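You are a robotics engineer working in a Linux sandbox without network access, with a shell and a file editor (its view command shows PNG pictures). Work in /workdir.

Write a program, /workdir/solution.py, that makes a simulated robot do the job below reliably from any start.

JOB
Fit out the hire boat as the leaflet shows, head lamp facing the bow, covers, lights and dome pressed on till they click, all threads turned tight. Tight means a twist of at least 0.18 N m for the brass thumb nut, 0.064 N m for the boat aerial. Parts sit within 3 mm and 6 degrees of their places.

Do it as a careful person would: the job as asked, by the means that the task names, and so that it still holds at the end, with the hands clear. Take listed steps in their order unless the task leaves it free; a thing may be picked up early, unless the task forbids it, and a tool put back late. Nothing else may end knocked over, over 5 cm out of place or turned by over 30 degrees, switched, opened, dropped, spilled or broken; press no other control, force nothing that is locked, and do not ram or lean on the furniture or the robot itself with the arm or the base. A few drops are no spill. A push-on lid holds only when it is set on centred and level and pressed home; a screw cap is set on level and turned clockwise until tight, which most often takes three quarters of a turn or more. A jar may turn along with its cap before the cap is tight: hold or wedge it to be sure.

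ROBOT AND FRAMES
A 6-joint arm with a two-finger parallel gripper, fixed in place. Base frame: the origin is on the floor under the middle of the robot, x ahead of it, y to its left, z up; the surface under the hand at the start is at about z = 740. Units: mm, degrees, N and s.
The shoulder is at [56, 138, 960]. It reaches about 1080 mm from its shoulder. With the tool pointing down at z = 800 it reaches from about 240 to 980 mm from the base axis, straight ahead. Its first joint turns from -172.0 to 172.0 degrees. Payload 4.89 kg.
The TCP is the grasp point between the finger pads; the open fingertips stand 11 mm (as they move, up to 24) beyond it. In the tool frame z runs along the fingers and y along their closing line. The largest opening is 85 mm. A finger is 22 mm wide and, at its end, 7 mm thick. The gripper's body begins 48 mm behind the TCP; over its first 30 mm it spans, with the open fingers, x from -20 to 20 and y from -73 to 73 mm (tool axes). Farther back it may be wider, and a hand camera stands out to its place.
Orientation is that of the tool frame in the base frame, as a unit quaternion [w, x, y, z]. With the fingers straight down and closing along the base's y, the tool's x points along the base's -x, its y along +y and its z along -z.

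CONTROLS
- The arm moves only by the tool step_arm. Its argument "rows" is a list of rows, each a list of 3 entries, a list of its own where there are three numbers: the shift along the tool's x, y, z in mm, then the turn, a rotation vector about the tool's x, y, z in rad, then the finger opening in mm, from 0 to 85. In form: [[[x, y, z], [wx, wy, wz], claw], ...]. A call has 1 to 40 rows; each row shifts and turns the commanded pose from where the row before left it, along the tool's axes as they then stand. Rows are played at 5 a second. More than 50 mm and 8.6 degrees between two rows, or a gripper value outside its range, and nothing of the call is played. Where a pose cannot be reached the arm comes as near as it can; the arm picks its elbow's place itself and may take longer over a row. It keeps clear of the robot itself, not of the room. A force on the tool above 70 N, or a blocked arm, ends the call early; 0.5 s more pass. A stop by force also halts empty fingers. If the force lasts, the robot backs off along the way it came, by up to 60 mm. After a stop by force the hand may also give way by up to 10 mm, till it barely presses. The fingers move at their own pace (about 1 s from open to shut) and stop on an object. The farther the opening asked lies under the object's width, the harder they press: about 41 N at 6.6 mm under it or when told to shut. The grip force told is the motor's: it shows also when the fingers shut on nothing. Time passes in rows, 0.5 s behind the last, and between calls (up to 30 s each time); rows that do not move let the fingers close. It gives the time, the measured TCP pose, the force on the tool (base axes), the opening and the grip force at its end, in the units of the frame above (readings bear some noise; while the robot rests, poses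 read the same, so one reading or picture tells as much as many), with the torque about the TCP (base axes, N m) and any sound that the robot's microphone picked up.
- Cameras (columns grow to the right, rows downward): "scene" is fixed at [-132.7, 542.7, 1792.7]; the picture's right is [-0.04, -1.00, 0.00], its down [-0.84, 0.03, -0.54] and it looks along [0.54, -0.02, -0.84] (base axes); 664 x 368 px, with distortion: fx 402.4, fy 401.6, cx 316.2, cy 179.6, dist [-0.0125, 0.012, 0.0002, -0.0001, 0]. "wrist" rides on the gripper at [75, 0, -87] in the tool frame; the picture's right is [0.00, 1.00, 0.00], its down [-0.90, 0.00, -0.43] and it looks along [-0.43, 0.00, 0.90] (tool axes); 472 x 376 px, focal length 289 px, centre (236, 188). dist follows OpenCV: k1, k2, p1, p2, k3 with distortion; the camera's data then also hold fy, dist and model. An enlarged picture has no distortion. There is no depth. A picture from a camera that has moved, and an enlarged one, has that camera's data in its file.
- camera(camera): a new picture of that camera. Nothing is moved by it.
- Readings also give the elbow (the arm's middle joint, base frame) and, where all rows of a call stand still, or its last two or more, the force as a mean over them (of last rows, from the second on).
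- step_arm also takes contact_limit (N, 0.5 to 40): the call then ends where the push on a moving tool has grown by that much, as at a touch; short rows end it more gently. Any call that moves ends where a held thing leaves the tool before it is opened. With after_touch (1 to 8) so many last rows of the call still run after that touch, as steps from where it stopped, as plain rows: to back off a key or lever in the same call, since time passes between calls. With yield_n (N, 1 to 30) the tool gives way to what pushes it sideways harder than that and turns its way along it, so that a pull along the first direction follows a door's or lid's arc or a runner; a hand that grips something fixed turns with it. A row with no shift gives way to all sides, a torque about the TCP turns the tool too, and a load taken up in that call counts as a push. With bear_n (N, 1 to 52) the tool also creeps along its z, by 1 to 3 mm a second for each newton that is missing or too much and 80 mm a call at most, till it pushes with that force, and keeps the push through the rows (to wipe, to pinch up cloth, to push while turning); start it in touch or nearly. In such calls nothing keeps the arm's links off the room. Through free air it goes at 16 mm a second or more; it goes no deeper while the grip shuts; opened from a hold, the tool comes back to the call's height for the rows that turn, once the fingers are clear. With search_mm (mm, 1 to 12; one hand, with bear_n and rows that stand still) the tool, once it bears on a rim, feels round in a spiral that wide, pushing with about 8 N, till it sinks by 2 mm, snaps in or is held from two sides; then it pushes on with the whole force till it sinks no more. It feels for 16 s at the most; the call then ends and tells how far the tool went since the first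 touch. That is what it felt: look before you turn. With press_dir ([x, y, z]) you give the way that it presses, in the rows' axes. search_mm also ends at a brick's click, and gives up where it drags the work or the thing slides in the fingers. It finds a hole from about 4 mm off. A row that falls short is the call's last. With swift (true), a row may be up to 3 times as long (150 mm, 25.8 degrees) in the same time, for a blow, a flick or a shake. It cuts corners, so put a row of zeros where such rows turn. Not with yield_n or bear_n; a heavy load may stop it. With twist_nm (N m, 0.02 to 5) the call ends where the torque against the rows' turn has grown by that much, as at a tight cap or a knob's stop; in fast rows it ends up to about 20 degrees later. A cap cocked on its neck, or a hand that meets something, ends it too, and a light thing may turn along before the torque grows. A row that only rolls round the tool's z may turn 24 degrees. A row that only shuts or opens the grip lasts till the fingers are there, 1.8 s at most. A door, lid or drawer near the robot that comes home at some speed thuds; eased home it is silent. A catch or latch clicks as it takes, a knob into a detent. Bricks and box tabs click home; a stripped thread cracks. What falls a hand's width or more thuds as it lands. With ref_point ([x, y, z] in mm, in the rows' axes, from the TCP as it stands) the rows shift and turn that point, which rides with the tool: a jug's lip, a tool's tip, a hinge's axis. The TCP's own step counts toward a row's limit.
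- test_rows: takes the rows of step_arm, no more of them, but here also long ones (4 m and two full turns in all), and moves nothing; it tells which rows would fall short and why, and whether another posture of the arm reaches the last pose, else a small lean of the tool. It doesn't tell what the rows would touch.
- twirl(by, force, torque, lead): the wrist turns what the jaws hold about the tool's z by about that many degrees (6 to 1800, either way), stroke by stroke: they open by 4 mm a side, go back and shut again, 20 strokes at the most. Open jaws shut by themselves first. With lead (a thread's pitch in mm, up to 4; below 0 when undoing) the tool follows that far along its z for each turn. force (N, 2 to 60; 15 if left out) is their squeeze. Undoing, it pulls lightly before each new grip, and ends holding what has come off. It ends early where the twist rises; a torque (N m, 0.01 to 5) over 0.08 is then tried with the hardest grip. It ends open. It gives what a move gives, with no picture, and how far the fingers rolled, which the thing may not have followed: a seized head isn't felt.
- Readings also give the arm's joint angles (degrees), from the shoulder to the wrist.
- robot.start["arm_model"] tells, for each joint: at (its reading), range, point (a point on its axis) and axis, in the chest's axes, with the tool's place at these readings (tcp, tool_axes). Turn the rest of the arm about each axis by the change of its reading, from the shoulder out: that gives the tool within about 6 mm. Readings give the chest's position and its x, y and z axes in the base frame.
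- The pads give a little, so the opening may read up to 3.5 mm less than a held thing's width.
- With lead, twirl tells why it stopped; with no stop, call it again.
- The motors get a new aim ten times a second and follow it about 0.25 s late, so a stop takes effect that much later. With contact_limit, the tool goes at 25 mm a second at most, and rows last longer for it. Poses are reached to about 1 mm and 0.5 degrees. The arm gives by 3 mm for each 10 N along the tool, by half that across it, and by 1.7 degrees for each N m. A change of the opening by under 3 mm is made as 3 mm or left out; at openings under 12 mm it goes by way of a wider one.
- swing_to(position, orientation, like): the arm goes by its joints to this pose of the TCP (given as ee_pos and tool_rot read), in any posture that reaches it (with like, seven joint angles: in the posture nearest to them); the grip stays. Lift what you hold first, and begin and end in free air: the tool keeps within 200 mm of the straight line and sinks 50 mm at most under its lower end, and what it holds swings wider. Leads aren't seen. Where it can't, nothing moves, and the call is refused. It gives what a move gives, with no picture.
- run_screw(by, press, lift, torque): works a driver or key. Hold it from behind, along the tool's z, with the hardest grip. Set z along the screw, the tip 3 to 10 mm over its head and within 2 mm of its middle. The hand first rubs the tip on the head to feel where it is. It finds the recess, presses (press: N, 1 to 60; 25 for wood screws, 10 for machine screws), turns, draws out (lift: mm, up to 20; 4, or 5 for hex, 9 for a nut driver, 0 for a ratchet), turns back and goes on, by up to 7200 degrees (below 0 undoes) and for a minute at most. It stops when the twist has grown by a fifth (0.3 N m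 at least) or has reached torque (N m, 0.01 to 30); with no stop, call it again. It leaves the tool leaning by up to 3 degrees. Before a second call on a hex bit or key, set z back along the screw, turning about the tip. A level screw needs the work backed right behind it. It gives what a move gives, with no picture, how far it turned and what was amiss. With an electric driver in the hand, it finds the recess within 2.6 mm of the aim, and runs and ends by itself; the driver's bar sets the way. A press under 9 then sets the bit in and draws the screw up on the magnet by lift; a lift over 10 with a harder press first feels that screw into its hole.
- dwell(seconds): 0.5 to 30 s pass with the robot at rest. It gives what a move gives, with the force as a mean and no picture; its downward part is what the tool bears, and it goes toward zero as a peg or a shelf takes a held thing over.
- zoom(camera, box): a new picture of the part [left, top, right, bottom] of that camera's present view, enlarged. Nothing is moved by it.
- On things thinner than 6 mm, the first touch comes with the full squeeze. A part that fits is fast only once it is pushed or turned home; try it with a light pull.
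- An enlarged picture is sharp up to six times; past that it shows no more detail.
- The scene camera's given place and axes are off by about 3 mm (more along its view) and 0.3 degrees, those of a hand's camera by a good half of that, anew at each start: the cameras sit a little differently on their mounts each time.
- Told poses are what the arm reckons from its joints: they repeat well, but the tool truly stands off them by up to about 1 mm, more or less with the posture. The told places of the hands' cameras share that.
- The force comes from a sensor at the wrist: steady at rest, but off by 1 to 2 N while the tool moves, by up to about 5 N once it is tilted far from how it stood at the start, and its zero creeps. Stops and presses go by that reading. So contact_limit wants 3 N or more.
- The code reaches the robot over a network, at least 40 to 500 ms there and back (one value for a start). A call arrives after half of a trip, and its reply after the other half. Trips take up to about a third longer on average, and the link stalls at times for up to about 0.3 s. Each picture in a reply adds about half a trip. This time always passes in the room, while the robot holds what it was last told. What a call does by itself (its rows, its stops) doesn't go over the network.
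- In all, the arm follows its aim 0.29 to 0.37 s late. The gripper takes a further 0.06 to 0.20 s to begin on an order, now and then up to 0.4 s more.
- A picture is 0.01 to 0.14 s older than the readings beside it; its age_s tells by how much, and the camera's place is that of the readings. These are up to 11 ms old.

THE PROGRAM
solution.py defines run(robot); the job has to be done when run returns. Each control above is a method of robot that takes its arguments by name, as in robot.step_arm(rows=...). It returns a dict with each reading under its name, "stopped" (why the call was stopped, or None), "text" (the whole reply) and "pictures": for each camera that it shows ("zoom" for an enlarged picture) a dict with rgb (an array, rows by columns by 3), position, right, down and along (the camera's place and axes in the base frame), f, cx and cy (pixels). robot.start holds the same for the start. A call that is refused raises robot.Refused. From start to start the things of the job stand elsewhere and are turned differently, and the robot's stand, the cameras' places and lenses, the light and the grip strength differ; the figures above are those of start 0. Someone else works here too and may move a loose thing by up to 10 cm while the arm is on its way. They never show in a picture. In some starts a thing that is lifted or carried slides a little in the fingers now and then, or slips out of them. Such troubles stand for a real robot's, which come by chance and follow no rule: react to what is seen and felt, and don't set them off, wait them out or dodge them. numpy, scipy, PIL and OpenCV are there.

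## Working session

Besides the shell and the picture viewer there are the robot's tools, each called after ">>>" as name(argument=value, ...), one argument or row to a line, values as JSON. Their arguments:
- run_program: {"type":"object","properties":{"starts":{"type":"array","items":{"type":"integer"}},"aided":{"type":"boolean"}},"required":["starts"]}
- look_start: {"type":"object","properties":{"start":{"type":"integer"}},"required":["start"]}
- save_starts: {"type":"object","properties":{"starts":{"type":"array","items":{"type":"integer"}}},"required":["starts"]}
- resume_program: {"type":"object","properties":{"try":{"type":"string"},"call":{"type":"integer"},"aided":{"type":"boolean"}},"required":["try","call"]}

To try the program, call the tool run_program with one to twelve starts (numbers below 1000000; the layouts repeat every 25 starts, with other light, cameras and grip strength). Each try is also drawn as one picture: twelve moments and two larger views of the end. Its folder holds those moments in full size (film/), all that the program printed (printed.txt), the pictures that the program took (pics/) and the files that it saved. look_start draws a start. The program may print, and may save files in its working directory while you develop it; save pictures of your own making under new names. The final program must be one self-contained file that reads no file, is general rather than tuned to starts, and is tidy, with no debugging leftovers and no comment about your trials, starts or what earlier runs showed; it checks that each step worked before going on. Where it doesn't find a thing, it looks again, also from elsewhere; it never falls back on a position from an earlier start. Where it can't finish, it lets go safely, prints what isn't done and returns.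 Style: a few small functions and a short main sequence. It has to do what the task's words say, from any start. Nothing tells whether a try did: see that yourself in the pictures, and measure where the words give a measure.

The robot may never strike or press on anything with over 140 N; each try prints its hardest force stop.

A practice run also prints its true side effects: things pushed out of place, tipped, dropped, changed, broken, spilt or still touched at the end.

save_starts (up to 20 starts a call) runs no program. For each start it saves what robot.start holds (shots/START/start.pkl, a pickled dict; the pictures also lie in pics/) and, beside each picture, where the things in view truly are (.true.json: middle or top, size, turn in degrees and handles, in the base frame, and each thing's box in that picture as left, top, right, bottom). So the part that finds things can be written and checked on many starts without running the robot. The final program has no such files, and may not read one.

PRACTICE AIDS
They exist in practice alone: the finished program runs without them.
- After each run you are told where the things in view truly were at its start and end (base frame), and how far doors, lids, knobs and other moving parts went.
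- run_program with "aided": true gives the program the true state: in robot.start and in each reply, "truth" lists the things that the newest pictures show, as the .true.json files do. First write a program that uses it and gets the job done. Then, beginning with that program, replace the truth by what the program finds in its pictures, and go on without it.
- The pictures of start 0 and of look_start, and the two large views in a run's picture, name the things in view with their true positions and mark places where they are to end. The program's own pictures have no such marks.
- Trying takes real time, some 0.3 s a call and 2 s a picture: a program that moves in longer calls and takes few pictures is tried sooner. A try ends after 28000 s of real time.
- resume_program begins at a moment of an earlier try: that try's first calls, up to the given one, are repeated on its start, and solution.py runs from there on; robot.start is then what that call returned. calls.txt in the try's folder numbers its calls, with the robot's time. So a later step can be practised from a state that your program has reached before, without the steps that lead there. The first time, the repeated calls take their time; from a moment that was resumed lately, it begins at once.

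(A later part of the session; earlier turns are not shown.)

```bash
cd /workdir; cat src/d_see.py
```

```text
# ---------------------------------------------------------------- pictures

PLAY = 2.0
HALO = np.array([step for step in itertools.product((-0.5, 0, 0.5), repeat=3) if any(step)])


class View:
    """One picture, the camera's pose, and the bodies on the robot that may hide things in it.

    Given a pose of the tool, it stands for a picture that is yet to be taken from there.
    """

    def __init__(self, picture, correction=np.eye(4), screens=(), tool=None):
        axes = np.array([picture[k] for k in ("right", "down", "along")]).T
        self.told = pose(Rotation.from_matrix(axes).as_matrix(), picture["position"]) if tool is None else tool @ CAMERA
        self.tool, self.camera = self.told @ inv(CAMERA), self.told @ correction
        self.eye = self.camera[:3, 3]
        self.focal, self.centre = picture["f"], np.array([picture["cx"], picture["cy"]]) - 0.5
        self.rgb = np.asarray(picture["rgb"], np.float32)
        self.size = np.array(self.rgb.shape[1::-1])
        self.smooth = cv2.GaussianBlur(np.sqrt(self.rgb + 10) * 20, (0, 0), 0.9)
        self.screens, self.margin, self.colours = [(shape, self.tool @ T) for shape, T in screens], 0.7, {}

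    def tints(self):
        """Each pixel's values as COLOURS bounds them, with the cast taken out by the bench's wood."""
        red, green, blue = np.log(cv2.GaussianBlur(self.rgb, (0, 0), 0.6) + 8).transpose(2, 0, 1)
        tints = np.dstack([red - green, blue - green, np.maximum(np.maximum(red, green), blue)])
        wood = within(tints[::4, ::4].reshape(-1, 3), (0.09, -0.48, 4.3), (0.35, -0.16, 9))
        if len(wood) > 500:
            tints[..., :2] -= np.median(wood[:, :2], 0) - np.float32((0.2, -0.3))
        return tints

    def colour(self, name):
        """For each pixel, how well it has that colour (0 to 1)."""
        if name not in self.colours:
            low, high = np.float32(COLOURS[name])
            margin = np.minimum(self.tints - low, high - self.tints) / np.float32((0.06, 0.08, 0.4))
            self.colours[name] = np.clip(margin.min(2) + 0.5, 0, 1)
        return self.colours[name]

    def lines(self):
        """For eight directions, how clear an edge runs that way at each pixel (0 to 1)."""
        dx, dy = (cv2.Sobel(self.smooth, cv2.CV_32F, *order, scale=0.25) for order in ((1, 0), (0, 1)))
        xx, yy, xy = (dx * dx).sum(2), (dy * dy).sum(2), (dx * dy).sum(2)
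        return [np.clip(((yy - xx) * math.cos(a) - 2 * xy * math.sin(a)) / (xx + yy + 200), 0, 1) ** 2
                for a in np.arange(8) * math.pi / 4]

    def index(self, pixels):
        """Row and column of the picture's nearest pixel, for each of them."""
        return tuple(np.clip(pixels[..., k] + 0.5, 0, self.size[k] - 1).astype(int) for k in (1, 0))

    def project(self, points):
        local = (np.asarray(points, float) - self.eye) @ self.camera[:3, :3]
        return local[..., :2] / np.maximum(local[..., 2:], 1) * self.focal + self.centre

    def on_plane(self, pixels, z):
        pixels = np.asarray(pixels, float)
        rays = np.concatenate([(pixels - self.centre) / self.focal, np.ones_like(pixels[..., :1])], -1) @ self.camera[:3, :3].T
        return self.eye + rays * (z - self.eye[2]) / np.minimum(rays[..., 2:], -1e-3)

    def shows(self, points, others):
        """Which of the points lie in the picture with nothing known in front of them."""
        pixels = self.project(points)
        seen = ((pixels > 3) & (pixels < self.size - 4)).all(1)
        for shape, T in [*self.screens, *others]:
            if seen.any():
                back = inv(T)
                seen[seen] = ~shape.blocks(moved(back, points[seen]), moved(back, self.eye), self.margin)
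        return seen

    def edges(self, shape, T, others, most=500):
        """The shape's visible edge points, their pixels, the normals there and the mm per pixel."""
        points, tangents = shape.edges_seen(moved(inv(T), self.eye))
        seen = np.flatnonzero(self.shows(moved(T, points), others))
        seen = seen[::len(seen) // most + 1]
        points, tangents = points[seen], tangents[seen]
        pixels = self.project(moved(T, points))
        along = self.project(moved(T, points + 0.1 * tangents)) - pixels
        normals = along[:, ::-1] * (-1, 1) / (norm(along, axis=1)[:, None] + 1e-9)
        return points, pixels, normals, (moved(T, points) - self.eye) @ self.camera[:3, 2] / self.focal

    def steps(self, pixels, normals, reach):
        """Offsets along the normals, and how clear a step in colour lies at each (0 to 1)."""
        offsets = np.arange(-math.ceil(reach) - 1.5, math.ceil(reach) + 1.6, 0.5)
        grid = (pixels[:, None] + normals[:, None] * offsets[:, None]).astype(np.float32)
        profile = cv2.remap(self.smooth, grid[..., 0], grid[..., 1], cv2.INTER_CUBIC, borderMode=cv2.BORDER_REPLICATE)
        slope = ((profile[:, 4:] - profile[:, :-4]) ** 2).sum(2)
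        peaks = slope[:, 1:-1] * ((slope[:, 1:-1] >= slope[:, 2:]) & (slope[:, 1:-1] > slope[:, :-2]))
        return offsets[3:-3], peaks / (peaks + 120)


def fit(shape, views, place, spread, reaches, others=()):
    """The parameters x with which place(x, view) lays the shape's edges on the pictures' edges.

    spread gives each parameter's uncertainty beforehand, reaches the search widths in mm.
    """
    x, prior = np.zeros(len(spread)), np.diag(1 / np.square(spread))
    for reach in reaches:
        found = []
        for view in views:
            points, pixels, normals, scale = view.edges(shape, place(x, view), others)
            if len(points) >= 8:
                slopes = [((view.project(moved(place(x + d, view), points)) - pixels) * normals).sum(1) / 0.01
                          for d in np.eye(len(x)) * 0.01]
                span = np.clip(reach / np.median(scale), 2.5, 45)
                found.append((np.array(slopes).T, span, *view.steps(pixels, normals, span)))
        step = np.zeros(len(x))
        for share in (0.55, 0.4, 0.3, 0.22) if found else ():
            stiffness, pull = prior.copy(), -prior @ x
            for slopes, span, offsets, strength in found:
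                width = max(span * share, 0.7)
                votes = strength * np.exp(-0.5 * ((offsets - (slopes @ step)[:, None]) / width) ** 2)
                weight = min(1, 80 / len(votes)) / width ** 2 / (votes.sum(1) + 0.3)
                stiffness += slopes.T @ (slopes * (weight * votes.sum(1))[:, None])
                pull += slopes.T @ (weight * (votes @ offsets))
            step = np.linalg.solve(stiffness, pull)
        x += step
    return x


def borne(shape, T, view, others=(), most=500, play=0):
    """For each of the shape's visible edge points, how well the picture bears it out (0 to 1).

    The picture may be shifted by up to play mm for it, since the arm's own errors differ from view to view.
    """
    _, pixels, normals, scale = view.edges(shape, T, others, most)
    if len(pixels) < 8:
        return np.zeros(1)
    width, play = max(1.2, 0.6 / np.median(scale)), play / np.median(scale)
    offsets, strength = view.steps(pixels, normals, width + play + 0.5)
    strength = cv2.dilate(strength, np.ones((1, 2 * int(2 * width) + 1)))
    shifts = np.vstack([(0, 0), *(ring(0, 0, play * k / 3, 0, 6 * k)[:, :2] for k in (1, 2, 3))])
    scores = strength[np.arange(len(pixels)), np.round(2 * (shifts @ normals.T - offsets[0])).astype(int)]
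    return scores[scores.sum(1).argmax()]


def support(shape, T, view, others=(), play=0):
    return borne(shape, T, view, others, 500, play).mean()


def spill(kind, T, view):
    """How much of the thing's main colour lies in a band just outside its outline (0 to 1)."""
    covered = np.zeros(view.size[::-1], np.uint8)
    for solid in kind.bulk.solids:
        cv2.fillConvexPoly(covered, cv2.convexHull(view.project(moved(T, solid.corners)).round().astype(np.int32)), 1)
    width = max(2, round(max(1.5, kind.shape.radius / 40) * view.focal / norm(moved(T, kind.shape.middle) - view.eye)))
    near, far = (cv2.dilate(covered, np.ones((2 * n + 1,) * 2)) for n in (width // 2, 2 * width))
    return cv2.mean(view.colour(kind.colour), far - near)[0]


def tinted(kind, T, view, others):
    """For each skin point, how squarely it faces the camera, whether it shows, and how well its colour agrees."""
    points = moved(T, kind.skin)
    rays, pixels = view.eye - points, view.index(view.project(points))
    facing = np.maximum((rays * (kind.normals @ T[:3, :3].T)).sum(1) / norm(rays, axis=1), 0)
    return facing, view.shows(points, others), sum(view.colour(name)[pixels] * (kind.paint == name) for name in set(kind.paint))


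def likeness(kind, T, views, others=()):
    """How well the pictures show such a thing at that pose (0 to 1), and the best share of it in view."""
    total = weights = best = 0
    for view in views:
        facing, shown, agreement = tinted(kind, T, view, others)
        share = facing ** 2 @ shown / (facing @ facing)
        if share > 0.15:
            colours = np.average(agreement, weights=facing ** 2 * shown)
            total += share ** 2 * support(kind.shape, T, view, others, PLAY) * colours * (1 - spill(kind, T, view))
            weights, best = weights + share ** 2, max(best, share)
    return total / max(weights, 0.3), best


def evidence(kind, T, views, others):
    """How much more of the edges and colours speaks for that pose than against it."""
    total = 0
    for view in views:
        facing, shown, agreement = tinted(kind, T, view, others)
        total += (borne(kind.shape, T, view, others, 5000, PLAY) - 0.4).sum()
        total += (facing * shown * (kind.paint != "any")) @ (agreement - 0.5) * kind.patch / 10
    return total


def uncovered(view, z, others):
    """The pixels in which nothing known hides the plane at height z."""
    pixels = np.stack(np.meshgrid(*(np.arange(1.5, n, 4) for n in view.size)), -1)
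    seen = view.shows(view.on_plane(pixels.reshape(-1, 2), z), others).reshape(pixels.shape[:2])
    return cv2.resize(seen.astype(np.float32), view.size, interpolation=cv2.INTER_NEAREST)


def hint(kind, T, spots, view, free, lines):
    """For the thing at pose T moved to each of the spots, how well edges, colours and surround agree."""
    def sample(points):
        pixels = view.project(spots[:, None] + points)
        return pixels, view.index(pixels), free[view.index(pixels)] * ((pixels > 0) & (pixels < view.size)).all(2)

    def mean(values, seen):
        return (values * seen).mean(1) / (0.7 * seen.mean(1) + 0.3)
    rim, tangents = kind.shape.edges_seen(moved(inv(T), (0, 0, 5000)))
    pixels, index, seen = sample(moved(T, rim[::len(rim) // 40 + 1]))
    way = tangents[::len(rim) // 40 + 1] @ T[:3, :3].T @ view.camera[:3, :3]
    way = way[:, :2] - (pixels - view.centre) / view.focal * way[:, 2:]
    edges = mean(lines[(np.round(np.arctan2(way[..., 1], way[..., 0]) * 8 / np.pi).astype(int) % 8, *index)], seen)
    upper = np.flatnonzero((kind.paint != "any") & ((kind.normals @ T[2, :3] > 0.3) | (kind.paint == kind.colour)))
    upper = upper[::len(upper) // 30 + 1]
    _, index, seen = sample(moved(T, kind.skin[upper]))
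    colours = mean(sum(view.colour(name)[index] * (kind.paint[upper] == name) for name in set(kind.paint)), seen)
    halo = moved(T, kind.shape.middle + (kind.shape.high - kind.shape.low + 20) * HALO)
    _, index, seen = sample(halo[abs(halo[:, 2] - moved(T, kind.shape.middle)[2]) < 1])
    return edges * colours * np.minimum(3 - 3 * mean(view.colour(kind.colour)[index], seen), 1)


def guesses(kind, rest, view, area, size, free, count):
    """Poses in the area (a frame on the plane it rests on) that colours and edges hint at, best first."""
    width, length = sorted(np.ptp(moved(rest, kind.shape.corners)[:, :2], axis=0))
    step = max(2.5, length / 40)
    spots = moved(area, np.stack(np.meshgrid(*(np.arange(-n / 2, n / 2, step) for n in size), [0]), -1).reshape(-1, 3))
    pixel = (view.on_plane(view.centre, area[2, 3]) - view.eye) @ view.camera[:3, 2] / view.focal
    nearby = cv2.blur(view.colour(kind.colour) * free, (max(3, round(width / pixel)),) * 2)
    pixels = view.project(spots + moved(rest, kind.skin[kind.paint == kind.colour].mean(0)))
    spots = spots[((pixels > 0) & (pixels < view.size)).all(1) & (nearby[view.index(pixels)] > 0.14)]
    if not len(spots):
        return []
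    lines = np.array([cv2.dilate(line, np.ones((max(2, round(step / pixel)),) * 2)) for line in view.lines])
    yaws = np.arange(0, max(kind.period if rest[2, 2] > 0.9 else 360, 1), math.degrees(2.4 * step / length))
    scores = np.array([hint(kind, turn("z", yaw) @ rest, spots, view, free, lines) for yaw in yaws])
    best, found = scores.max(0), []
    while len(found) < count and best.max() > 0.06:
        k = best.argmax()
        found.append(shift(*spots[k]) @ turn("z", yaws[scores[:, k].argmax()]) @ rest)
        best[norm(spots - spots[k], axis=1) < max(15, 0.5 * width)] = 0
    return found


def settle(kind, T, views, others=(), reaches=(8, 5, 3)):
    """The pose, slid and turned on the plane that the thing rests on, that fits the pictures best."""
    centre = moved(T, kind.shape.middle)
    round_ = kind.period == 0 and abs(T[2, 2]) > 0.9

    def place(x, _=None):
        return shift(x[0], x[1], 0) @ about(centre, turn("z", 0 if round_ else x[2])) @ T
    return place(fit(kind.shape, views, place, (20, 20, 30), reaches, others))


def match(kind, T, views, others, bias=0):
    """The likeness and pose of the thing settled near T, or turned end for end where that is better by the bias."""
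    centre, reach = moved(T, kind.shape.middle), max(5, kind.shape.radius / 10)
    ways = (0, 180) if kind.period == 360 or abs(T[2, 2]) < 0.9 else (0,)
    poses = [settle(kind, about(centre, turn("z", way)) @ T, views, others, reach * np.array((1.3, 1, 0.7, 0.4)))
             for way in ways]
    return max(((likeness(kind, T, views, others)[0] - bias * k, T) for k, T in enumerate(poses)), key=lambda match: match[0])


def lie_of(kind, views, area, others):
    """The pose in which a fallen thing lies near the middle of the area, told from close pictures of it."""
    def best(poses):
        reaches = max(5, kind.shape.radius / 10) * np.array((1.2, 0.7, 0.4))
        return max((settle(kind, T, views, others, reaches) for T in poses), key=lambda T: evidence(kind, T, views, others), default=None)
    found = []
    for view in views:
        free = uncovered(view, area[2, 3] + 2, others)
        for rest in kind.landings():
            found += [T for T in guesses(kind, rest, view, area, (kind.shape.radius + 60,) * 2, free, 1)
                      if not any(abs(between(T, other)).max() < 6 for other in found)]
    if not found:
        return None
    first = best(found)
    middle = shift(*moved(first, kind.shape.middle)[:2], area[2, 3])
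    bearing = heading(first[:2, np.argmax(norm(first[:2, :3], axis=0))])
    return best([first, *(middle @ turn("z", bearing + way) @ rest for rest in kind.landings()
                          for way in ((0,) if kind.period == 0 and abs(rest[2, 2]) > 0.9 else (0, 90, 180, 270)))])
```

```bash
cd /workdir; cat src/e_arm.py src/f_world.py
```

```text
# ---------------------------------------------------------------- moving

class Trouble(Exception):
    """A step did not work out; it may be tried again."""


class Arm:
    """The robot's calls, with its latest readings."""

    def __init__(self, robot):
        self.robot, self.opening, self.correction, self.clicked = robot, 85, np.eye(4), False
        self.held = self.hold = self.in_hand = None
        self.note(robot.start)
        self.lens = robot.camera(camera="wrist")["pictures"]["wrist"]

    def note(self, reply):
        """Take in a reply's readings; returns why the call was stopped, or None."""
        self.tool = pose(Rotation.from_quat(reply["tool_rot"], scalar_first=True).as_matrix(), reply["ee_pos"])
        self.joints, self.width, self.moving = np.delete(reply["joint angles"], 2), reply["gripper_width"], True
        self.clicked |= bool(re.search("heard:.*(snap|click)", reply.get("text", "")))
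        if self.held and ("left the tool" in (reply.get("stopped") or "") or self.width < 0.45 * self.hold.width):
            self.held.last_seen, self.held = np.r_[self.tool[:2, 3], BENCH + 10], None
            raise Trouble("it slipped out of the fingers")
        return reply.get("stopped")

    def load(self):
        return [(self.held.shape, self.in_hand)] if self.held else []

    def follow(self, poses, pace=48, **options):
        """Go through the poses, by pace mm a row at the most; returns why the arm was stopped, or None."""
        rows, last = [], self.tool
        for target in poses:
            d = between(last, target)
            count = max(1, math.ceil(max(norm(d[:3]) / pace, norm(d[3:]) / 8.4)))
            for k in range(count):
                step = between(nudge(d * k / count), nudge(d * (k + 1) / count))
                rows.append([step[:3].tolist(), np.radians(step[3:]).tolist(), float(self.opening)])
            last = target
        stops = (self.note(self.robot.step_arm(rows=rows[k:k + 40], **options)) for k in range(0, len(rows), 40))
        return next(filter(None, stops), None)

    def grip(self, opening):
        self.opening = float(np.clip(opening, 0, 85))
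        self.follow([self.tool] * 2)

    def bear(self, force, **options):
        """Push straight down with that force."""
        self.follow([self.tool] * 5, bear_n=force, press_dir=(-self.tool[2, :3]).tolist(), **options)

    def rest(self):
        if self.moving:
            self.note(self.robot.dwell(seconds=0.5))
        self.moving = False

    def look(self, at=None, size=0):
        """A wrist picture, enlarged around a ball of that radius at that point if one is given."""
        self.rest()
        screens = [(hand(round(self.width)), np.eye(4))]
        if at is not None:
            lens = self.lens
            full = np.array(np.shape(lens["rgb"])[1::-1])
            local = moved(inv(self.tool @ CAMERA @ self.correction), at)
            half = full / 2 * np.clip(size * lens["f"] / max(local[2], 1) / (full.min() / 2), 1 / 6, 1)
            if half[0] < 0.4 * full[0]:
                centre = np.clip(local[:2] / local[2] * lens["f"] + (lens["cx"], lens["cy"]), half, full - half)
                reply = self.robot.zoom(camera="wrist", box=np.r_[centre - half, centre + half].round().astype(int).tolist())
                return View(reply["pictures"]["zoom"], self.correction, screens)
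        return View(self.robot.camera(camera="wrist")["pictures"]["wrist"], self.correction, screens)


def clearance(world, q, opening, load=(), ignore=()):
    """How far arm, hand and load stay from the bench and all known things at the joint angles."""
    forearm, wrist, tool = arm_frames(q)
    bodies = [(hand(round(opening)), tool), (WRIST, wrist), (FOREARM, forearm)]
    nearest = min((bottom(*body) - BENCH) * weight for body, weight in zip(bodies, (2, 1, 1)))
    bodies += [(shape, tool @ T) for shape, T in load]
    return min([nearest, FAR] + [gap(*body, *thing) for body in bodies for thing in world.bodies(ignore)])


def joint_path(stops):
    """Joint angles from stop to stop, each a row's length or less from the one before."""
    path = []
    for a, b in zip(stops, stops[1:]):
        tools = [arm_frames(a + (b - a) * s)[2] for s in np.linspace(0, 1, 9)]
        steps = [between(A, B) for A, B in zip(tools, tools[1:])]
        count = math.ceil(8 * max(max(norm(d[:3]) / 45, norm(d[3:]) / 8) for d in steps) - 0.01)
        path += [a + (b - a) * (k + 1) / count for k in range(count)]
    return path


def ascent(q, bodies, height):
    """Joint angles from q straight up till the bodies on the tool are above the height, drawn in as reach needs."""
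    tool, stops = arm_frames(q)[2], [q]
    rise = height - min(bottom(shape, tool @ T) for shape, T in bodies)
    inward = np.array([60, 0]) - tool[:2, 3]
    for z in np.linspace(0, rise, math.ceil(max(rise, 0) / 43) + 1)[1:]:
        options = (joints_for(shift(*inward * share, z) @ tool, 3) for share in np.arange(0, 0.5, 0.02))
        stops += itertools.islice((option for option in options if option is not None), 1)
    return stops


def route(arm, world, goal):
    """Joint angles of a free way to the goal that passes over the things on the bench, or None."""
    start, load = arm.joints, arm.load()
    bodies = [(hand(round(arm.width)), np.eye(4)), *load]
    ends = min(clearance(world, q, arm.width, load) for q in (start, goal))
    near = norm(arm_frames(goal)[2][:3, 3] - arm.tool[:3, 3]) < 70
    for needed, height in itertools.product((12, 4), (0,) * bool(near) + (185, 260, 340)):
        path = joint_path(ascent(start, bodies, BENCH + height) + ascent(goal, bodies, BENCH + height)[::-1])
        checks = path + [(a + b) / 2 for a, b in zip([start] + path, path)]
        if all(clearance(world, q, arm.width, load) > min(needed, ends - 2) for q in checks):
            return path
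    return None


def travel(arm, world, tool):
    goal = joints_for(tool, 2)
    path = None if goal is None else route(arm, world, goal)
    if path is None:
        raise Trouble("no free way")
    if arm.follow([arm_frames(q)[2] for q in path], pace=25 if arm.held else 48) or abs(between(arm.tool, tool)).max() > 5:
        raise Trouble("stopped on the way")


def go_look(arm, world, target, distance, lean=0, side=None):
    """Bring the camera to see the target from about that distance, lean from the vertical and bearing."""
    costs, tools = [], []
    for tilt, bearing, scale in itertools.product((0, 12, 24, 36, 48), range(0, 360, 15), (1, 0.8)):
        camera = shift(*target) @ turn("z", bearing) @ turn("x", 180 + tilt) @ shift(0, 0, -distance * scale) @ turn("x", -8)
        tool, off = camera @ inv(CAMERA), 0 if side is None else abs(wrap(bearing - side))
        q = joints_for(tool)
        if q is not None and off < 50 and tool[2, 3] > target[2] + 90:
            costs.append(abs(tilt - lean) + off / 3 + 0.06 * abs(q - arm.joints).max() + 60 * (1 - scale))
            tools.append(tool)
    eyes = np.reshape([(tool @ CAMERA)[:3, 3] for tool in tools], (-1, 3))
    hidden = np.any([shape.blocks(moved(inv(T), eyes), moved(inv(T), target)) for shape, T in world.bodies()], 0)
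    for k in np.argsort(costs + 100 * hidden):
        q = joints_for(tools[k])
        if clearance(world, q, arm.width, arm.load()) > 20 and route(arm, world, q):
            return travel(arm, world, tools[k])
    raise Trouble("no place to look from")
# ---------------------------------------------------------------- finding things

STAND = Shape([lathe(60, 0, (120, 700), (120, 1000), sides=12)], spacing=12)
WALL = Shape([box(0, 30, 1600, 60, 0, 700)], spacing=30)


class Thing:
    """A part: loose at a pose (None while that isn't known), or mounted at a seat in the hull's frame.

    It is vouched for when a close look found it just where a glance had missed it.
    """

    def __init__(self, kind):
        self.kind, self.shape = kind, kind.bulk
        self.pose = self.seat = self.last_seen = None
        self.vouched, self.failed_grips = False, []

    def lose(self):
        if self.pose is not None:
            self.pose, self.last_seen = None, moved(self.pose, self.shape.middle)


class World:
    """Where everything on the bench is believed to be."""

    def __init__(self):
        self.hull = self.card = self.area = None
        self.things, self.ground, self.vain_searches = [Thing(step.kind) for step in STEPS], [], 0

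    def loose(self):
        return [thing for thing in self.things if thing.pose is not None]

    def missing(self):
        return [thing for thing in self.things if thing.pose is None and thing.seat is None]

    def has_room(self, kind, T):
        return all(gap(kind.shape, T, *body) > -4 for body in self.bodies([BOAT, CARD]))

    def bodies(self, ignore=()):
        bodies = [(STAND, np.eye(4))]
        if self.hull is not None and BOAT not in ignore:
            bodies.append((HULL, self.hull))
        if self.card is not None and CARD not in ignore:
            behind = moved(inv(self.area) @ self.card, (0, 215, 0))[1]
            bodies += [(LEAFLET, self.card), (WALL, self.area @ shift(0, behind, 0))]
        return bodies + [(thing.shape, thing.pose if thing.seat is None else self.hull @ thing.seat) for thing in self.things
                         if thing not in ignore and (thing.pose is not None or thing.seat is not None)]


def level(T, z):
    return shift(*T[:2, 3], z) @ turn("z", heading(T[:, 0]))


def best_match(kind, views, area, size, others, least):
    """The pose of a large thing that one of the pictures shows clearly, or None."""
    matches = [match(kind, T, [view], others) for view in views
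               for T in guesses(kind, np.eye(4), view, area, size, uncovered(view, area[2, 3] + 1, others), 4)]
    return max([(least, None), *matches], key=lambda match: match[0])[1]


def overviews(arm):
    """Pictures of the whole bench: from the scene camera, then from both with the arm swung about at its height."""
    start = arm.joints
    for swing in (0, -30, 30, -60, 60):
        arm.follow([arm_frames(q)[2] for q in joint_path([arm.joints, start + (swing, 0, 0, 0, 0, 0)])])
        yield [arm.look(), View(arm.robot.camera(camera="scene")["pictures"]["scene"])]


def find_boat(arm, world):
    """Find the hull and the leaflet; the bench's frame has x along the hull and y away from the robot."""
    for views in overviews(arm):
        if world.hull is None:
            world.hull = best_match(BOAT, views[::-1], shift(0, 0, BENCH + DECK), (2200, 2200), (), 0.45)
        if world.hull is not None:
            world.area = level(world.hull, BENCH) @ turn("z", 180 * (world.hull[:2, 1] @ world.hull[:2, 3] < 0))
            world.card = best_match(CARD, views, world.area, (1400, 900), world.bodies(), 0.33)
        if world.card is not None:
            return
    raise Trouble("the hull or the leaflet can't be seen")


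def calibrate(arm, world):
    """Learn how the hand's camera sits, from the hull seen under three rolls of the wrist."""
    above = shift(*world.hull[:3, 3] + (0, 0, 185)) @ turn("z", heading(world.hull[:, 3])) @ DOWN
    q, views = joints_for(above), []
    if q is None:
        raise Trouble("the hull is out of reach")
    for q[5] in (-120, 0, 120):
        travel(arm, world, arm_frames(q)[2])
        views.append(arm.look())
    hull = settle(BOAT, world.hull, views, (), (25, 15, 10))
    x = fit(HULL_TOP, views, lambda x, view: view.camera @ inv(nudge(x[6:])) @ inv(view.camera) @ hull @ nudge(x[:6]),
            (10, 10, 0.7, 0.2, 0.2, 3, 2, 2, 3, 0.3, 0.3, 0.3), (8, 5, 3, 2))
    world.hull, arm.correction = hull @ nudge(x[:6]), nudge(x[6:])


def candidates(world, views, things, fallen):
    """Kinds and poses of what may be the things in the pictures, the likeliest first."""
    others, matches = world.bodies(), []
    planes = [(world.area, (1440, 800))] + [(level(world.hull, BENCH + DECK), (450, 210))] * fallen
    for view, (area, size) in itertools.product(views, planes if things else ()):
        free = uncovered(view, area[2, 3] + 2, others)
        for kind, count in collections.Counter(thing.kind for thing in things).items():
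            for rest in kind.landings() if fallen else [kind.resting(kind.rest)]:
                for T in guesses(kind, rest, view, area, size, free, count + 2):
                    score, T = match(kind, T, [view], others)
                    if score > 0.22:
                        matches.append((*(match(kind, T, views, others) if len(views) > 1 else (score, T)), kind))
    return [(kind, T) for _, T, kind in sorted(matches, key=lambda match: -match[0])]


def spot(world, views):
    """Give poses to those of the missing things that the pictures show at rest as they were laid out."""
    missing = world.missing()
    for kind, T in candidates(world, views, missing, False):
        thing = next((thing for thing in world.missing() if thing.kind is kind), None)
        if thing and world.has_room(kind, T) and likeness(kind, T, views, world.bodies())[0] > 0.33:
            thing.pose = T
            world.ground.append(moved(T, kind.shape.corners)[:, :2])
    if 0 < len(world.missing()) < len(missing):
        spot(world, views)


def review(world, view):
    """Give up the poses of the things that the picture should show and doesn't."""
    for thing in world.loose():
        score, share = likeness(thing.kind, thing.pose, [view], world.bodies([thing]))
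        if share > 0.6 and score < 0.17 and not thing.vouched:
            thing.lose()


def look_at(arm, world, target, distance, lean=0, side=None, size=None):
    """A picture of that place, or none where the camera can't get to see it."""
    try:
        go_look(arm, world, target, distance, lean, side)
    except Trouble:
        return []
    return [arm.look(target, size) if size else arm.look()]


def survey(arm, world):
    places = ((0, 190), (400, 130), (400, -130), (0, -190), (-400, -130), (-400, 130))
    views = [view for u, v in places for view in look_at(arm, world, moved(world.area, (u, v, 10)), 480)]
    world.card = settle(CARD, world.card, views, world.bodies([CARD]), (25, 15, 8, 4))
    spot(world, views)


def examine(arm, world, thing, guess):
    """Tell from close pictures all round whether and how a missing thing lies at about that pose."""
    kind, radius, middle = thing.kind, thing.shape.radius, moved(guess, thing.shape.middle)
    views = [view for side in (0, 90, 180, 270)
             for view in look_at(arm, world, middle, max(260, 2.4 * radius), 44, side, 1.2 * radius + 25)]
    T = lie_of(kind, views, shift(*middle[:2], bottom(kind.shape, guess)), world.bodies())
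    if T is not None and world.has_room(kind, T) and likeness(kind, T, views, world.bodies())[0] > 0.25:
        thing.vouched = thing.last_seen is not None and norm(moved(T, thing.shape.middle) - thing.last_seen) < 4
        thing.pose = T
        world.ground.append(moved(T, thing.shape.middle)[:2])


def search(arm, world, kinds):
    """Look for things that have just gone missing and for those of the kinds: near at first, then everywhere."""
    def wanted():
        return [thing for thing in world.missing() if thing.last_seen is not None or thing.kind in kinds]
    places = [(thing.last_seen, distance, lean) for distance, lean in ((400, 0), (320, 30))
              for thing in wanted() if thing.last_seen is not None]
    slope = (24, 135 * world.vain_searches) if world.vain_searches else ()
    places += [(moved(world.area, (u, v, 10)), 400, *slope) for v, sign in ((-190, 1), (190, -1), (0, 1))
               for u in np.linspace(-520, 520, 5) * sign]
    examined = collections.defaultdict(list)
    for view in (view for place in places if wanted() for view in look_at(arm, world, *place)):
        review(world, view)
        for kind, T in candidates(world, [view], wanted(), True):
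            thing, middle = next((thing for thing in wanted() if thing.kind is kind), None), moved(T, kind.shape.middle)
            if thing and world.has_room(kind, T) and all(norm(middle - other) > 15 for other in examined[kind]):
                examined[kind].append(middle)
                examine(arm, world, thing, T)
    world.vain_searches += bool(wanted())
    for thing in world.missing():
        thing.last_seen = None
```

```bash
cd /workdir; cat src/g_plan.py
```

```text
# ---------------------------------------------------------------- choosing grips

STAND_OFF = 100
MOST_LEAN = 62

# tool is the hand's pose in the thing's frame once the pads lie flat on it, entry its pose before they close.
Grip = collections.namedtuple("Grip", "cost tool entry width skew")


def lean(tool):
    return math.degrees(math.acos(np.clip(-tool[2, 2], -1, 1)))


def slant(tool):
    """The cost of holding the hand at that lean."""
    return lean(tool) / 3 + lean(tool) ** 2 / 100


def workable(kind, T, grip):
    """Whether, with the thing resting at T, the fingers come from above, close along a level line and clear the ground."""
    tool = T @ grip.tool
    return lean(tool) < MOST_LEAN and abs(tool[2, 1]) < 0.15 and bottom(hand(round(grip.width)), tool) > bottom(kind.shape, T) + 0.8


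@functools.lru_cache(None)
def all_grips(kind):
    """Lists of grips that differ only in where on the pads the hold comes to lie."""
    found = []
    for rank, (frame, width) in enumerate(kind.holds):
        for flip, tilt, depth in itertools.product((0, 180), range(-180, 180, 15), (13, 10, 7, 4, 0)):
            centred = turn("z", flip) @ frame @ turn("y", tilt) @ DOWN @ shift(0, 0, depth - fingertip(width))
            tools = {offset: centred @ shift(offset, 0, 0) for offset in (0, -7, 7)}
            found.append([Grip(13 - depth + abs(offset) + 2 * rank, tool, tool, width, 0) for offset, tool in tools.items()])
    return found


def grips(kind, *rests):
    """The ways to hold such a thing that work in each of those resting poses."""
    firsts = (next((grip for grip in alike if all(workable(kind, T, grip) for T in rests)), None) for alike in all_grips(kind))
    return list(filter(None, firsts))


def forward_grips(kind, T):
    """Rotations that bring a thing resting at T nearer to upright, each with the grips that serve for it."""
    if T[2, 2] > 0.9:
        return [(np.eye(4), [grip for grip in grips(kind, T) if lean(grip.tool) < (1 if kind in (NUT, AERIAL) else 16)])]
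    sides = [TOPPLED[0] @ turn("z", bearing) for bearing in range(0, 360, 90 if kind.period else 180)]
    rests = map(kind.resting, [np.eye(4)] if T[2, 2] > -0.9 else filter(kind.steady, sides))
    return [(rest, grips(kind, T, rest)) for rest in sorted(rests, key=lambda rest: moved(rest, kind.shape.middle)[2])]


def entries(kind, T, choices, most_skew=0):
    """The grips from all sides of a round thing, or with the hand so far off square that the thing has to give way."""
    if not kind.period and abs(T[2, 2]) > 0.9:
        return [grip._replace(entry=turn("z", spin) @ grip.tool) for grip in choices for spin in range(0, 180, 15)]
    return [grip._replace(cost=grip.cost + abs(skew) / 2, skew=skew, entry=inv(T) @ about(pads, turn("z", skew)) @ T @ grip.tool)
            for grip in choices for pads in [moved(T @ grip.tool, (0, 0, fingertip(grip.width) - 6))]
            for skew in range(-most_skew, most_skew + 1, 15)]


def span(kind, grip):
    """The opening at which the pads first touch the thing."""
    if grip.width < 5 or not grip.skew:
        return grip.width + 0.4 * abs(grip.skew)
    points = moved(inv(grip.entry), np.r_[kind.shape.sparse, kind.skin])
    return 2 * abs(within(points, (-13, -60, -60), (13, 60, fingertip(grip.width) + 2))[:, 1]).max(initial=grip.width / 2)


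def crowding(world, tools, opening, load=(), ignore=()):
    """A cost that grows as the robot comes near things at these tool poses, endless where it can't be there."""
    nearest = FAR
    for tool in tools:
        q = joints_for(tool)
        nearest = -FAR if q is None else min(nearest, clearance(world, q, opening, load, ignore))
        if nearest < 1.5:
            return math.inf
    return max(0, 5 - nearest) ** 2 + max(0, 10 - nearest) / 5


def cheapest(options, extra):
    """Of (cost, option) pairs the one that costs least with its extra cost added."""
    best = math.inf, None
    for cost, option in sorted(options, key=lambda pair: pair[0]):
        if cost + 2 >= best[0]:
            break
        cost += extra(option)
        if cost < best[0]:
            best = cost, option
    return best


def backed(tool, *distances):
    return [tool @ shift(0, 0, -distance) for distance in distances]


def lifted(tool, *heights):
    return [shift(0, 0, height) @ tool for height in heights]


def released(width):
    return min(85, max(width + 8, 14))


def placing(world, thing, in_hand, width, targets, hover):
    """The cost and the best of the (cost, pose) targets for setting down a thing that is held so."""
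    def extra(target):
        tool = target @ inv(in_hand)
        cost = crowding(world, backed(tool, 0, 20, 50, 80), released(width), ignore=[thing])
        if cost < math.inf:
            cost = max(cost, crowding(world, [tool], width, ignore=[thing]),
                       crowding(world, lifted(tool, hover), width, [(thing.shape, in_hand)], [thing]))
        return cost
    options = []
    for cost, target in targets:
        q = joints_for(target @ inv(in_hand)) if lean(target @ inv(in_hand)) < MOST_LEAN else None
        if q is not None:
            options.append((cost + slant(target @ inv(in_hand)) / 2 + abs(q[5]) / 60, target))
    return cheapest(options, extra)


def opening_for(world, thing, grip):
    """The cost and the opening with which the hand can come in for that grip."""
    tool = thing.pose @ grip.entry
    closed = crowding(world, lifted(tool, 0, 20), grip.width, ignore=[thing])
    options = [(cost, min(85, max(14, span(thing.kind, grip) + play)))
               for cost, play in ((0, 20), (2, 12), (4, 7)) if closed < math.inf]
    return cheapest(options, lambda opening: max(closed, crowding(world, backed(tool, 0, 20, 50, STAND_OFF), opening)))


def choose_grip(arm, world, thing, choices, targets, hover):
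    """The best of the grips by which the thing can be taken and set down at one of the targets, or None."""
    options, placings = [], {}
    for grip in choices:
        q = joints_for(thing.pose @ grip.entry)
        if q is not None:
            failures = sum(abs(grip.entry - entry)[:3, :3].max() < 0.2 for entry in thing.failed_grips)
            options.append((grip.cost + slant(thing.pose @ grip.entry) + abs(q[5] - arm.joints[5]) / 50 + 6 * failures, grip))

    def extra(grip):
        key = grip.tool.tobytes()
        cost = opening_for(world, thing, grip)[0] if placings.get(key, 0) < math.inf else math.inf
        if cost < math.inf and key not in placings:
            placings[key] = placing(world, thing, inv(grip.tool), grip.width, targets, hover)[0]
        return cost + placings.get(key, 0)
    return cheapest(options, extra)[1]


def seats(world, step):
    """The poses in which the step's part may be mounted."""
    return [(0, world.hull @ shift(*step.seat) @ turn("z", yaw)) for yaw in range(0, 360, step.kind.period or 15)]


def handiness(world, thing, rest):
    """A test of whether the thing, resting so at some pose, has room and can be taken by a grip that leads on."""
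    useful = [grip for _, choices in forward_grips(thing.kind, rest) for grip in choices
              if rest[2, 2] < 0.9 or lean(grip.tool) < 1 and grip.width == thing.kind.holds[0][1]
              if gap(hand(round(released(grip.width))), grip.tool, thing.shape, np.eye(4)) > 1.5]
    distinct = {(grip.tool[:3, :3].round(2) + 0).tobytes(): grip for grip in sorted(useful, key=lambda grip: -grip.cost)}
    samples = entries(thing.kind, rest, distinct.values())
    samples = samples[::len(samples) // 24 + 1]

    def handy(T):
        return min(gap(thing.shape, T, *body) for body in world.bodies([thing])) > 14 and any(
            crowding(world, backed(T @ grip.entry, 4, 40, STAND_OFF), min(85, grip.width + 24), ignore=[thing]) < 2 for grip in samples)
    return handy


def on_bench(world, places):
    """Those of the places that lie among the places where things are known to have stood."""
    outlines = [moved(T, shape.corners)[:, :2] for shape, T in ((HULL, world.hull), (LEAFLET, world.card))]
    ground = ConvexHull(np.vstack([*outlines, *world.ground])).equations
    return places[(places[:, :2] @ ground[:, :2].T + ground[:, 2]).max(1) < -5]


def parking(world, thing, near, rotation):
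    """Handy (cost, pose) targets on the bench, near that point but not at the arm's full stretch."""
    def remoteness(place):
        return norm(place[:2] - near[:2]) / 30 + max(0, norm(place[:2] - (60, 0)) - 680) / 10
    rest, targets = thing.kind.resting(pose(rotation[:3, :3])), []
    handy, round_ = handiness(world, thing, rest), thing.kind.period == 0 and abs(rest[2, 2]) > 0.9
    grid = np.array([(x, y, 0) for x in range(-680, 681, 40) for y in range(-680, 681, 40)])
    for place in sorted(on_bench(world, np.r_[near[:2], BENCH] + grid), key=remoteness):
        if len(targets) < 60 and min(shape.distance(moved(inv(T), [place + (0, 0, 30)])) for shape, T in world.bodies([thing])) >= FAR:
            poses = [shift(*place) @ turn("z", yaw) @ rest for yaw in range(0, 360, 30)]
            targets += [(remoteness(place), T) for T in (poses * bool(handy(poses[0])) if round_ else filter(handy, poses))]
    return targets


def dragging(world, thing):
    """The closed hand's pose on the thing's top and the shift that draws it to where it has more room, or None."""
    def room(way):
        return min(gap(thing.shape, shift(*way) @ thing.pose, *body) for body in world.bodies([thing]))

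    def best_tool(way):
        return cheapest(tools, lambda tool: crowding(world, backed(shift(*way) @ tool, 0, 55), 0, ignore=[thing]))

    def extra(way):
        if any(room(way * share) < min(room(0 * way), 3) - 1.5 for share in np.linspace(0.1, 1, 10)):
            return math.inf
        return FAR - room(way) + 30 * (not handy(shift(*way) @ thing.pose)) + best_tool(way)[0]
    handy, middle, skin = handiness(world, thing, thing.pose), moved(thing.pose, thing.shape.middle), moved(thing.pose, thing.kind.skin)
    crest = skin[skin[:, 2] > skin[norm(skin[:, :2] - middle[:2], axis=1) < 25, 2].max() - 1]
    top = crest[np.argsort(norm(crest - middle, axis=1))[:8]].mean(0)
    tools = [shift(*top) @ turn("z", bearing) @ turn("y", tilt) @ DOWN @ shift(11 * np.sign(tilt), 0, -fingertip(0))
             for bearing in range(0, 360, 15) for tilt in range(-45, 61, 15)]
    tools = [(slant(tool) + crowding(world, backed(tool, 0, 30, STAND_OFF), 0, ignore=[thing]), tool) for tool in tools]
    places = np.vstack([ring(*middle[:2], length, middle[2], 18) for length in (20, 35, 50, 75)])
    way = cheapest([(norm(place - middle) / 10, place - middle) for place in on_bench(world, places)], extra)[1]
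    return None if way is None else (best_tool(way)[1], way)


def plan(arm, world, step):
    """A part for the step, a grip (None if there is none), and the rotation to park it with (None to mount it)."""
    kind, things = step.kind, [thing for thing in world.loose() if thing.kind is step.kind]
    if not things:
        raise Trouble("it can't be found")
    moves = [(thing, entries(kind, thing.pose, choices), None if thing.pose[2, 2] > 0.9 else rotation)
             for thing in sorted(things, key=lambda thing: -round(thing.pose[2, 2]))
             for rotation, choices in forward_grips(kind, thing.pose)]
    moves += [(thing, entries(kind, thing.pose, grips(kind, thing.pose), 90 if kind.shape.radius < 25 else 30), thing.pose)
              for thing in things]
    for thing, choices, rotation in moves:
        if rotation is None:
            grip = choose_grip(arm, world, thing, choices, seats(world, step), step.entry + 25)
        else:
            grip = choices and choose_grip(arm, world, thing, choices, parking(world, thing, thing.pose[:3, 3], rotation), 30)
        if grip:
            return thing, grip, rotation
    return things[0], None, None
```

```bash
cd /workdir; cat src/h_work.py
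```

```text
# ---------------------------------------------------------------- handling

SLIDES = [(0, 6, 0), (0, 12, 0), (6, 2, 0), (-6, 2, 0), (0, 3, 10), (0, 3, -10)]


def sighting(arm, kind, T):
    """An enlarged picture of a thing that is expected at that pose."""
    return arm.look(moved(T, kind.shape.middle), kind.shape.radius * 1.15 + 8)


def confirm(arm, world, thing):
    """Check from here that the thing and its neighbours are where they were seen, and sharpen its pose."""
    missing = world.missing()
    review(world, arm.look())
    if thing.pose is not None:
        score, T = match(thing.kind, thing.pose, [sighting(arm, thing.kind, thing.pose)], world.bodies([thing]), 0.1)
        if score > 0.3 and norm(between(thing.pose, T)[3:]) < 90:
            thing.pose = T
        elif not thing.vouched:
            thing.lose()
    if world.missing() != missing:
        raise Trouble("something isn't where it was seen")


def pick(arm, world, thing, grip):
    """Take the thing by that grip and lift it."""
    planned, arm.opening = thing.pose, opening_for(world, thing, grip)[1]
    travel(arm, world, *backed(planned @ grip.entry, STAND_OFF))
    confirm(arm, world, thing)
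    above, tool, opening = arm.tool, thing.pose @ grip.entry, opening_for(world, thing, grip)[1]
    if opening is None or abs(between(above @ shift(0, 0, STAND_OFF), tool)).max() > 20:
        raise Trouble("it lies otherwise than planned for")
    arm.opening = opening
    clear = min(STAND_OFF, fingertip(opening) + 12 - bottom(thing.shape, inv(grip.entry)))
    thing.lose()
    thing.failed_grips.append(grip.entry)
    if arm.follow(backed(tool, clear), pace=25) or arm.follow([tool], pace=4, contact_limit=5):
        arm.follow([*backed(arm.tool, clear), above], pace=25)
        raise Trouble("the fingers met something")
    arm.follow([tool])
    arm.grip(0)
    if not max(grip.width - 4.5, 1) < arm.width < span(thing.kind, grip) + 3:
        arm.grip(opening)
        arm.follow([above], pace=25)
        raise Trouble("the fingers did not close on it")
    arm.held, arm.hold, arm.in_hand = thing, grip._replace(width=max(grip.width, arm.width)), inv(grip.tool)
    arm.follow([[T for T in lifted(arm.tool, 0, 10, 20, 40, 60) if joints_for(T, 3) is not None][-1]], pace=10)
    if thing.kind is LAMP and not grip.skew:
        face_lamp(arm, world)
    view = gauge(arm, world, [inv(grip.entry)] if grip.skew else [])
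    if support(thing.kind.shape, view.tool @ arm.in_hand, view) < 0.4 and len(thing.failed_grips) < 3:
        set_down(arm, tool)
        raise Trouble("it can't be made out in the fingers")
    thing.failed_grips.pop()


def gauge(arm, world, also=()):
    """Measure in a picture how the thing sits in the fingers; it may also sit in one of the given poses."""
    shape, pads, others = arm.held.kind.shape, shift(0, 0, fingertip(arm.width) - 8), world.bodies()
    view, roll = sighting(arm, arm.held.kind, arm.tool @ arm.in_hand), 0.02 if arm.hold.width > 5 else 2

    def fitted(start, pitch, handicap):
        def place(x, _=None):
            return view.tool @ pads @ nudge(x) @ inv(pads) @ start
        T = place(fit(shape, [view], place, (4, 0.5, 3, roll, pitch, 0.02), (4, 3, 2, 1.5, 1), others))
        return support(shape, T, view, others) - handicap, inv(view.tool) @ T
    fits = [(0.3, arm.in_hand), *(fitted(start, pitch, pitch / 150) for start in (arm.in_hand, *also) for pitch in (0.01, 5))]
    if max(score for score, _ in fits) < 0.75:
        fits += [fitted(pads @ nudge((x, 0, z, 0, pitch, 0)) @ inv(pads) @ arm.in_hand, 5, 0.1) for x, z, pitch in SLIDES]
    arm.in_hand = max(fits, key=lambda pair: pair[0])[1]
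    return view


def face_lamp(arm, world):
    """Tell the held lamp's front from its back by whether the camera sees the lenses."""
    ahead, aside, _ = (inv(arm.in_hand) @ CAMERA)[:3, 3]
    if abs(ahead) > 30 > abs(aside):
        arm.in_hand = arm.in_hand @ turn("z", 180 * (ahead > 0))
        view = gauge(arm, world)
        if support(Shape(LENSES), view.tool @ arm.in_hand @ turn("z", 180), view) > 0.4:
            arm.in_hand = arm.in_hand @ turn("z", 180)


def relocate(arm, world):
    """Fit the hull anew to a picture from here, which takes out the arm's own errors."""
    view = arm.look()
    view.margin, others = 2.5, world.bodies([BOAT]) + [(shape, view.tool @ T) for shape, T in arm.load()]
    for reaches in ((), (12, 8, 5), (40, 25, 15, 8, 5)):
        hull = settle(BOAT, level(world.hull, BENCH + DECK), [view], others, reaches)
        hull = hull @ nudge(fit(HULL_TOP, [view], lambda x, _: hull @ nudge(x), (1, 1, 0.3, 0.05, 0.05, 0.4), (4, 3, 2, 1.5), others))
        if support(HULL_TOP, hull, view, others) > 0.45:
            world.hull = hull
            return
    raise Trouble("the hull isn't where it was seen")


def let_go(arm):
    arm.held = None
    arm.grip(released(arm.hold.width))


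def withdraw(arm):
    """Draw the fingers back; a hand that leans far goes out nearly level, from under what juts out."""
    way = -arm.tool[:3, 2] * (1, 1, 0.3 if lean(arm.tool) > 50 else 1)
    arm.follow([shift(*25 * way) @ arm.tool], pace=10)
    arm.follow(backed(arm.tool, 55))


def set_down(arm, tool):
    """Lower the held thing till it bears, with the tool at about that pose, and let go of it."""
    if not arm.follow(lifted(tool, 5), pace=5, contact_limit=7):
        arm.follow(lifted(tool, -10), pace=1, contact_limit=3)
    let_go(arm)
    withdraw(arm)


def bring(arm, world, targets, hover):
    """Carry the held thing to that height over the best of the targets, and return that target."""
    for in_hand in (arm.in_hand, inv(arm.hold.tool)):
        target = placing(world, arm.held, in_hand, arm.hold.width, targets, hover)[1]
        if target is not None and abs(between(in_hand, arm.in_hand)).max() < 5:
            travel(arm, world, *lifted(target @ inv(arm.in_hand), hover))
            return target
    raise Trouble("it can't be set down as it is held")


def park(arm, world, rotation):
    """Set the held thing down on the bench, turned like that, and see how it has come to lie."""
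    thing = arm.held
    target = bring(arm, world, parking(world, thing, thing.last_seen, rotation), 30)
    gauge(arm, world)
    set_down(arm, target @ inv(arm.in_hand))
    thing.last_seen, thing.failed_grips = moved(target, thing.shape.middle), []
    examine(arm, world, thing, target)
    thing.vouched = False


def drag(arm, world, thing):
    """Draw a thing that can't be gripped out to a freer place, with the closed fingers bearing on its top."""
    tool, way = dragging(world, thing) or (None, None)
    if tool is None:
        raise Trouble("there is no way to take it")
    planned, arm.opening = thing.pose, 0
    travel(arm, world, *backed(tool, STAND_OFF))
    confirm(arm, world, thing)
    if abs(between(planned, thing.pose)).max() > 4:
        raise Trouble("it lies otherwise than planned for")
    thing.lose()
    arm.follow(backed(tool, 15), pace=25)
    arm.follow([tool, *lifted(tool, -5)], pace=1, contact_limit=3)
    arm.follow([shift(*way) @ arm.tool], pace=4, bear_n=6, press_dir=(-arm.tool[2, :3]).tolist())
    withdraw(arm)


def blindness(arm, world, T):
    """The cost of what the camera would miss of the held part and of the deck, with the part at that pose."""
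    view = View(arm.lens, arm.correction, [(hand(round(arm.width)), np.eye(4))], T @ inv(arm.in_hand))
    others, shape = world.bodies([BOAT]), arm.held.kind.shape
    shown, whole = (len(view.edges(shape, T, bodies, 5000)[0]) for bodies in (others, ()))
    normals = view.edges(HULL_TOP, world.hull, [*others, (shape, T)], 5000)[2]
    return 40 * (1 - shown / max(whole, 1)) + 400 / (np.linalg.eigvalsh(normals.T @ normals)[0] + 10)


def align(arm, world, seat, height):
    """Bring the held part to that height over its seat; returns the tool's pose with the part seated."""
    for _ in range(4):
        gauge(arm, world)
        relocate(arm, world)
        tool = world.hull @ seat @ inv(arm.in_hand)
        error = between(arm.tool @ arm.in_hand, shift(0, 0, height) @ world.hull @ seat)
        arm.follow(lifted(tool, height), pace=10)
        if norm(error[:2]) < 0.6 and abs(error[2]) < 3 and norm(error[3:]) < 0.8:
            break
    return tool


def lower(arm, tool, slack):
    """Whether the tool gets down to within slack of that pose, feeling for the way in where the part bears early."""
    arm.follow(lifted(tool, -3), pace=3, contact_limit=5)
    for _ in range(2):
        if arm.tool[2, 3] > tool[2, 3] + slack:
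            arm.bear(10, search_mm=3.5)
            arm.bear(1)
            arm.follow(lifted(arm.tool, tool[2, 3] - 3 - arm.tool[2, 3]), pace=2, contact_limit=5)
    return arm.tool[2, 3] < tool[2, 3] + slack


def upright_at(arm, point):
    """The tool's pose at that point with the fingers straight down, headed as they are now."""
    return shift(*point) @ turn("z", heading(arm.tool[:, 1]) - 90) @ DOWN


def press(arm, forces):
    """Push ever harder till a click is heard, then ease off."""
    for force in forces:
        if not arm.clicked:
            arm.bear(force)
    arm.bear(1)


def click(arm, world, thing):
    """Press the part home: while it is held, then if need be with the fingertips on its top."""
    press(arm, (16, 24, 32))
    let_go(arm)
    withdraw(arm)
    tool = upright_at(arm, moved(world.hull @ thing.seat, (0, 0, thing.shape.high[2] + fingertip(0))))
    for _ in range(2):
        if not arm.clicked:
            arm.grip(0)
            arm.follow(lifted(tool, 12), pace=20)
            arm.follow(lifted(tool, -4), pace=2, contact_limit=5)
            press(arm, (30, 42, 52, 52))
            withdraw(arm)
            relocate(arm, world)
    if not arm.clicked:
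        raise Trouble("no click was heard")


def tighten(arm, twist):
    """Turn the part, from straight above its axis, till the twist rises at once on a further try."""
    axis = moved(arm.tool @ arm.in_hand, (0, 0, inv(arm.in_hand)[2, 3]))
    let_go(arm)
    arm.follow([upright_at(arm, axis)], pace=2)
    for _ in range(8):
        reply = arm.robot.twirl(by=1080, force=20, torque=1.5 * twist, lead=0.8)
        tight = "twist" in (arm.note(reply) or "") and float(re.search(r"rolled: (\S+)", reply["text"])[1]) < 60
        if tight:
            break
    let_go(arm)
    withdraw(arm)
    if not tight:
        raise Trouble("it doesn't get tight")


def seated(arm, world, thing):
    """Whether pictures show the part on its seat: one from here, or else others from close by."""
    T, shape, others = world.hull @ thing.seat, thing.kind.shape, world.bodies([thing])
    close = (view for side in (0, 120, 240) for view in look_at(arm, world, moved(T, shape.middle), 300, 30, side, shape.radius + 20))
    for view in itertools.chain([sighting(arm, thing.kind, T)], close):
        offset = fit(shape, [view], lambda x, _: shift(*x) @ T, (1, 1, 1), (3, 2, 1.5, 1), others)
        if norm(offset) < 6 and support(shape, shift(*offset) @ T, view, others) > 0.35:
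            return True
    return False


def mount(arm, world, step):
    """Put the held part on its seat and fix it there."""
    thing, hover = arm.held, step.entry + 25
    targets = [(blindness(arm, world, shift(0, 0, step.entry + 6) @ T), T) for _, T in seats(world, step)]
    seat = inv(world.hull) @ bring(arm, world, targets, hover)
    for _ in range(3):
        tool, arm.clicked = align(arm, world, seat, step.entry + 6), False
        if lower(arm, tool, step.slack):
            break
        arm.follow(lifted(arm.tool, tool[2, 3] + hover - arm.tool[2, 3]), pace=8)
    else:
        raise Trouble("it doesn't go in")
    thing.seat = seat
    if step.twist:
        tighten(arm, step.twist)
    elif step.click:
        click(arm, world, thing)
    else:
        let_go(arm)
        withdraw(arm)
    if not seated(arm, world, thing):
        thing.seat, thing.last_seen = None, (world.hull @ seat)[:3, 3]
        raise Trouble("it isn't on its seat")


def do_step(arm, world, step):
    """Find the step's part, bring it within easy reach and upright if need be, and mount it."""
    troubles = collections.Counter()
    for _ in range(20):
        try:
            if arm.held:
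                park(arm, world, arm.tool @ arm.in_hand)
            search(arm, world, [step.kind])
            thing, grip, rotation = plan(arm, world, step)
            if grip is None:
                drag(arm, world, thing)
                continue
            pick(arm, world, thing, grip)
            if rotation is None:
                return mount(arm, world, step)
            park(arm, world, rotation)
        except (Trouble, arm.robot.Refused) as trouble:
            print(f"{step.kind.name}: {trouble}")
            troubles[str(trouble)] += 1
            if max(troubles.values()) > 5 or sum(thing.seat is not None for thing in world.things) > STEPS.index(step):
                raise
    raise Trouble("too many tries")


def stand_clear(arm, world):
    """Set down what is still held, and raise the hand."""
    with contextlib.suppress(Trouble):
        if arm.held:
            park(arm, world, arm.tool @ arm.in_hand)
    with contextlib.suppress(Trouble):
        if arm.held:
            set_down(arm, shift(0, 0, BENCH - arm.tool[2, 3]) @ arm.tool)
    arm.follow([arm_frames(q)[2] for q in ascent(arm.joints, [(hand(85), np.eye(4))], BENCH + 280)])


def run(robot):
    arm, world, todo = Arm(robot), World(), list(STEPS)
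    try:
        find_boat(arm, world)
        calibrate(arm, world)
        survey(arm, world)
        search(arm, world, [step.kind for step in STEPS])
        while todo:
            do_step(arm, world, todo[0])
            todo.pop(0)
    except (Trouble, robot.Refused) as trouble:
        print(f"Stopped: {trouble}. Not done: {', '.join(step.kind.name for step in todo)}.")
    stand_clear(arm, world)
```

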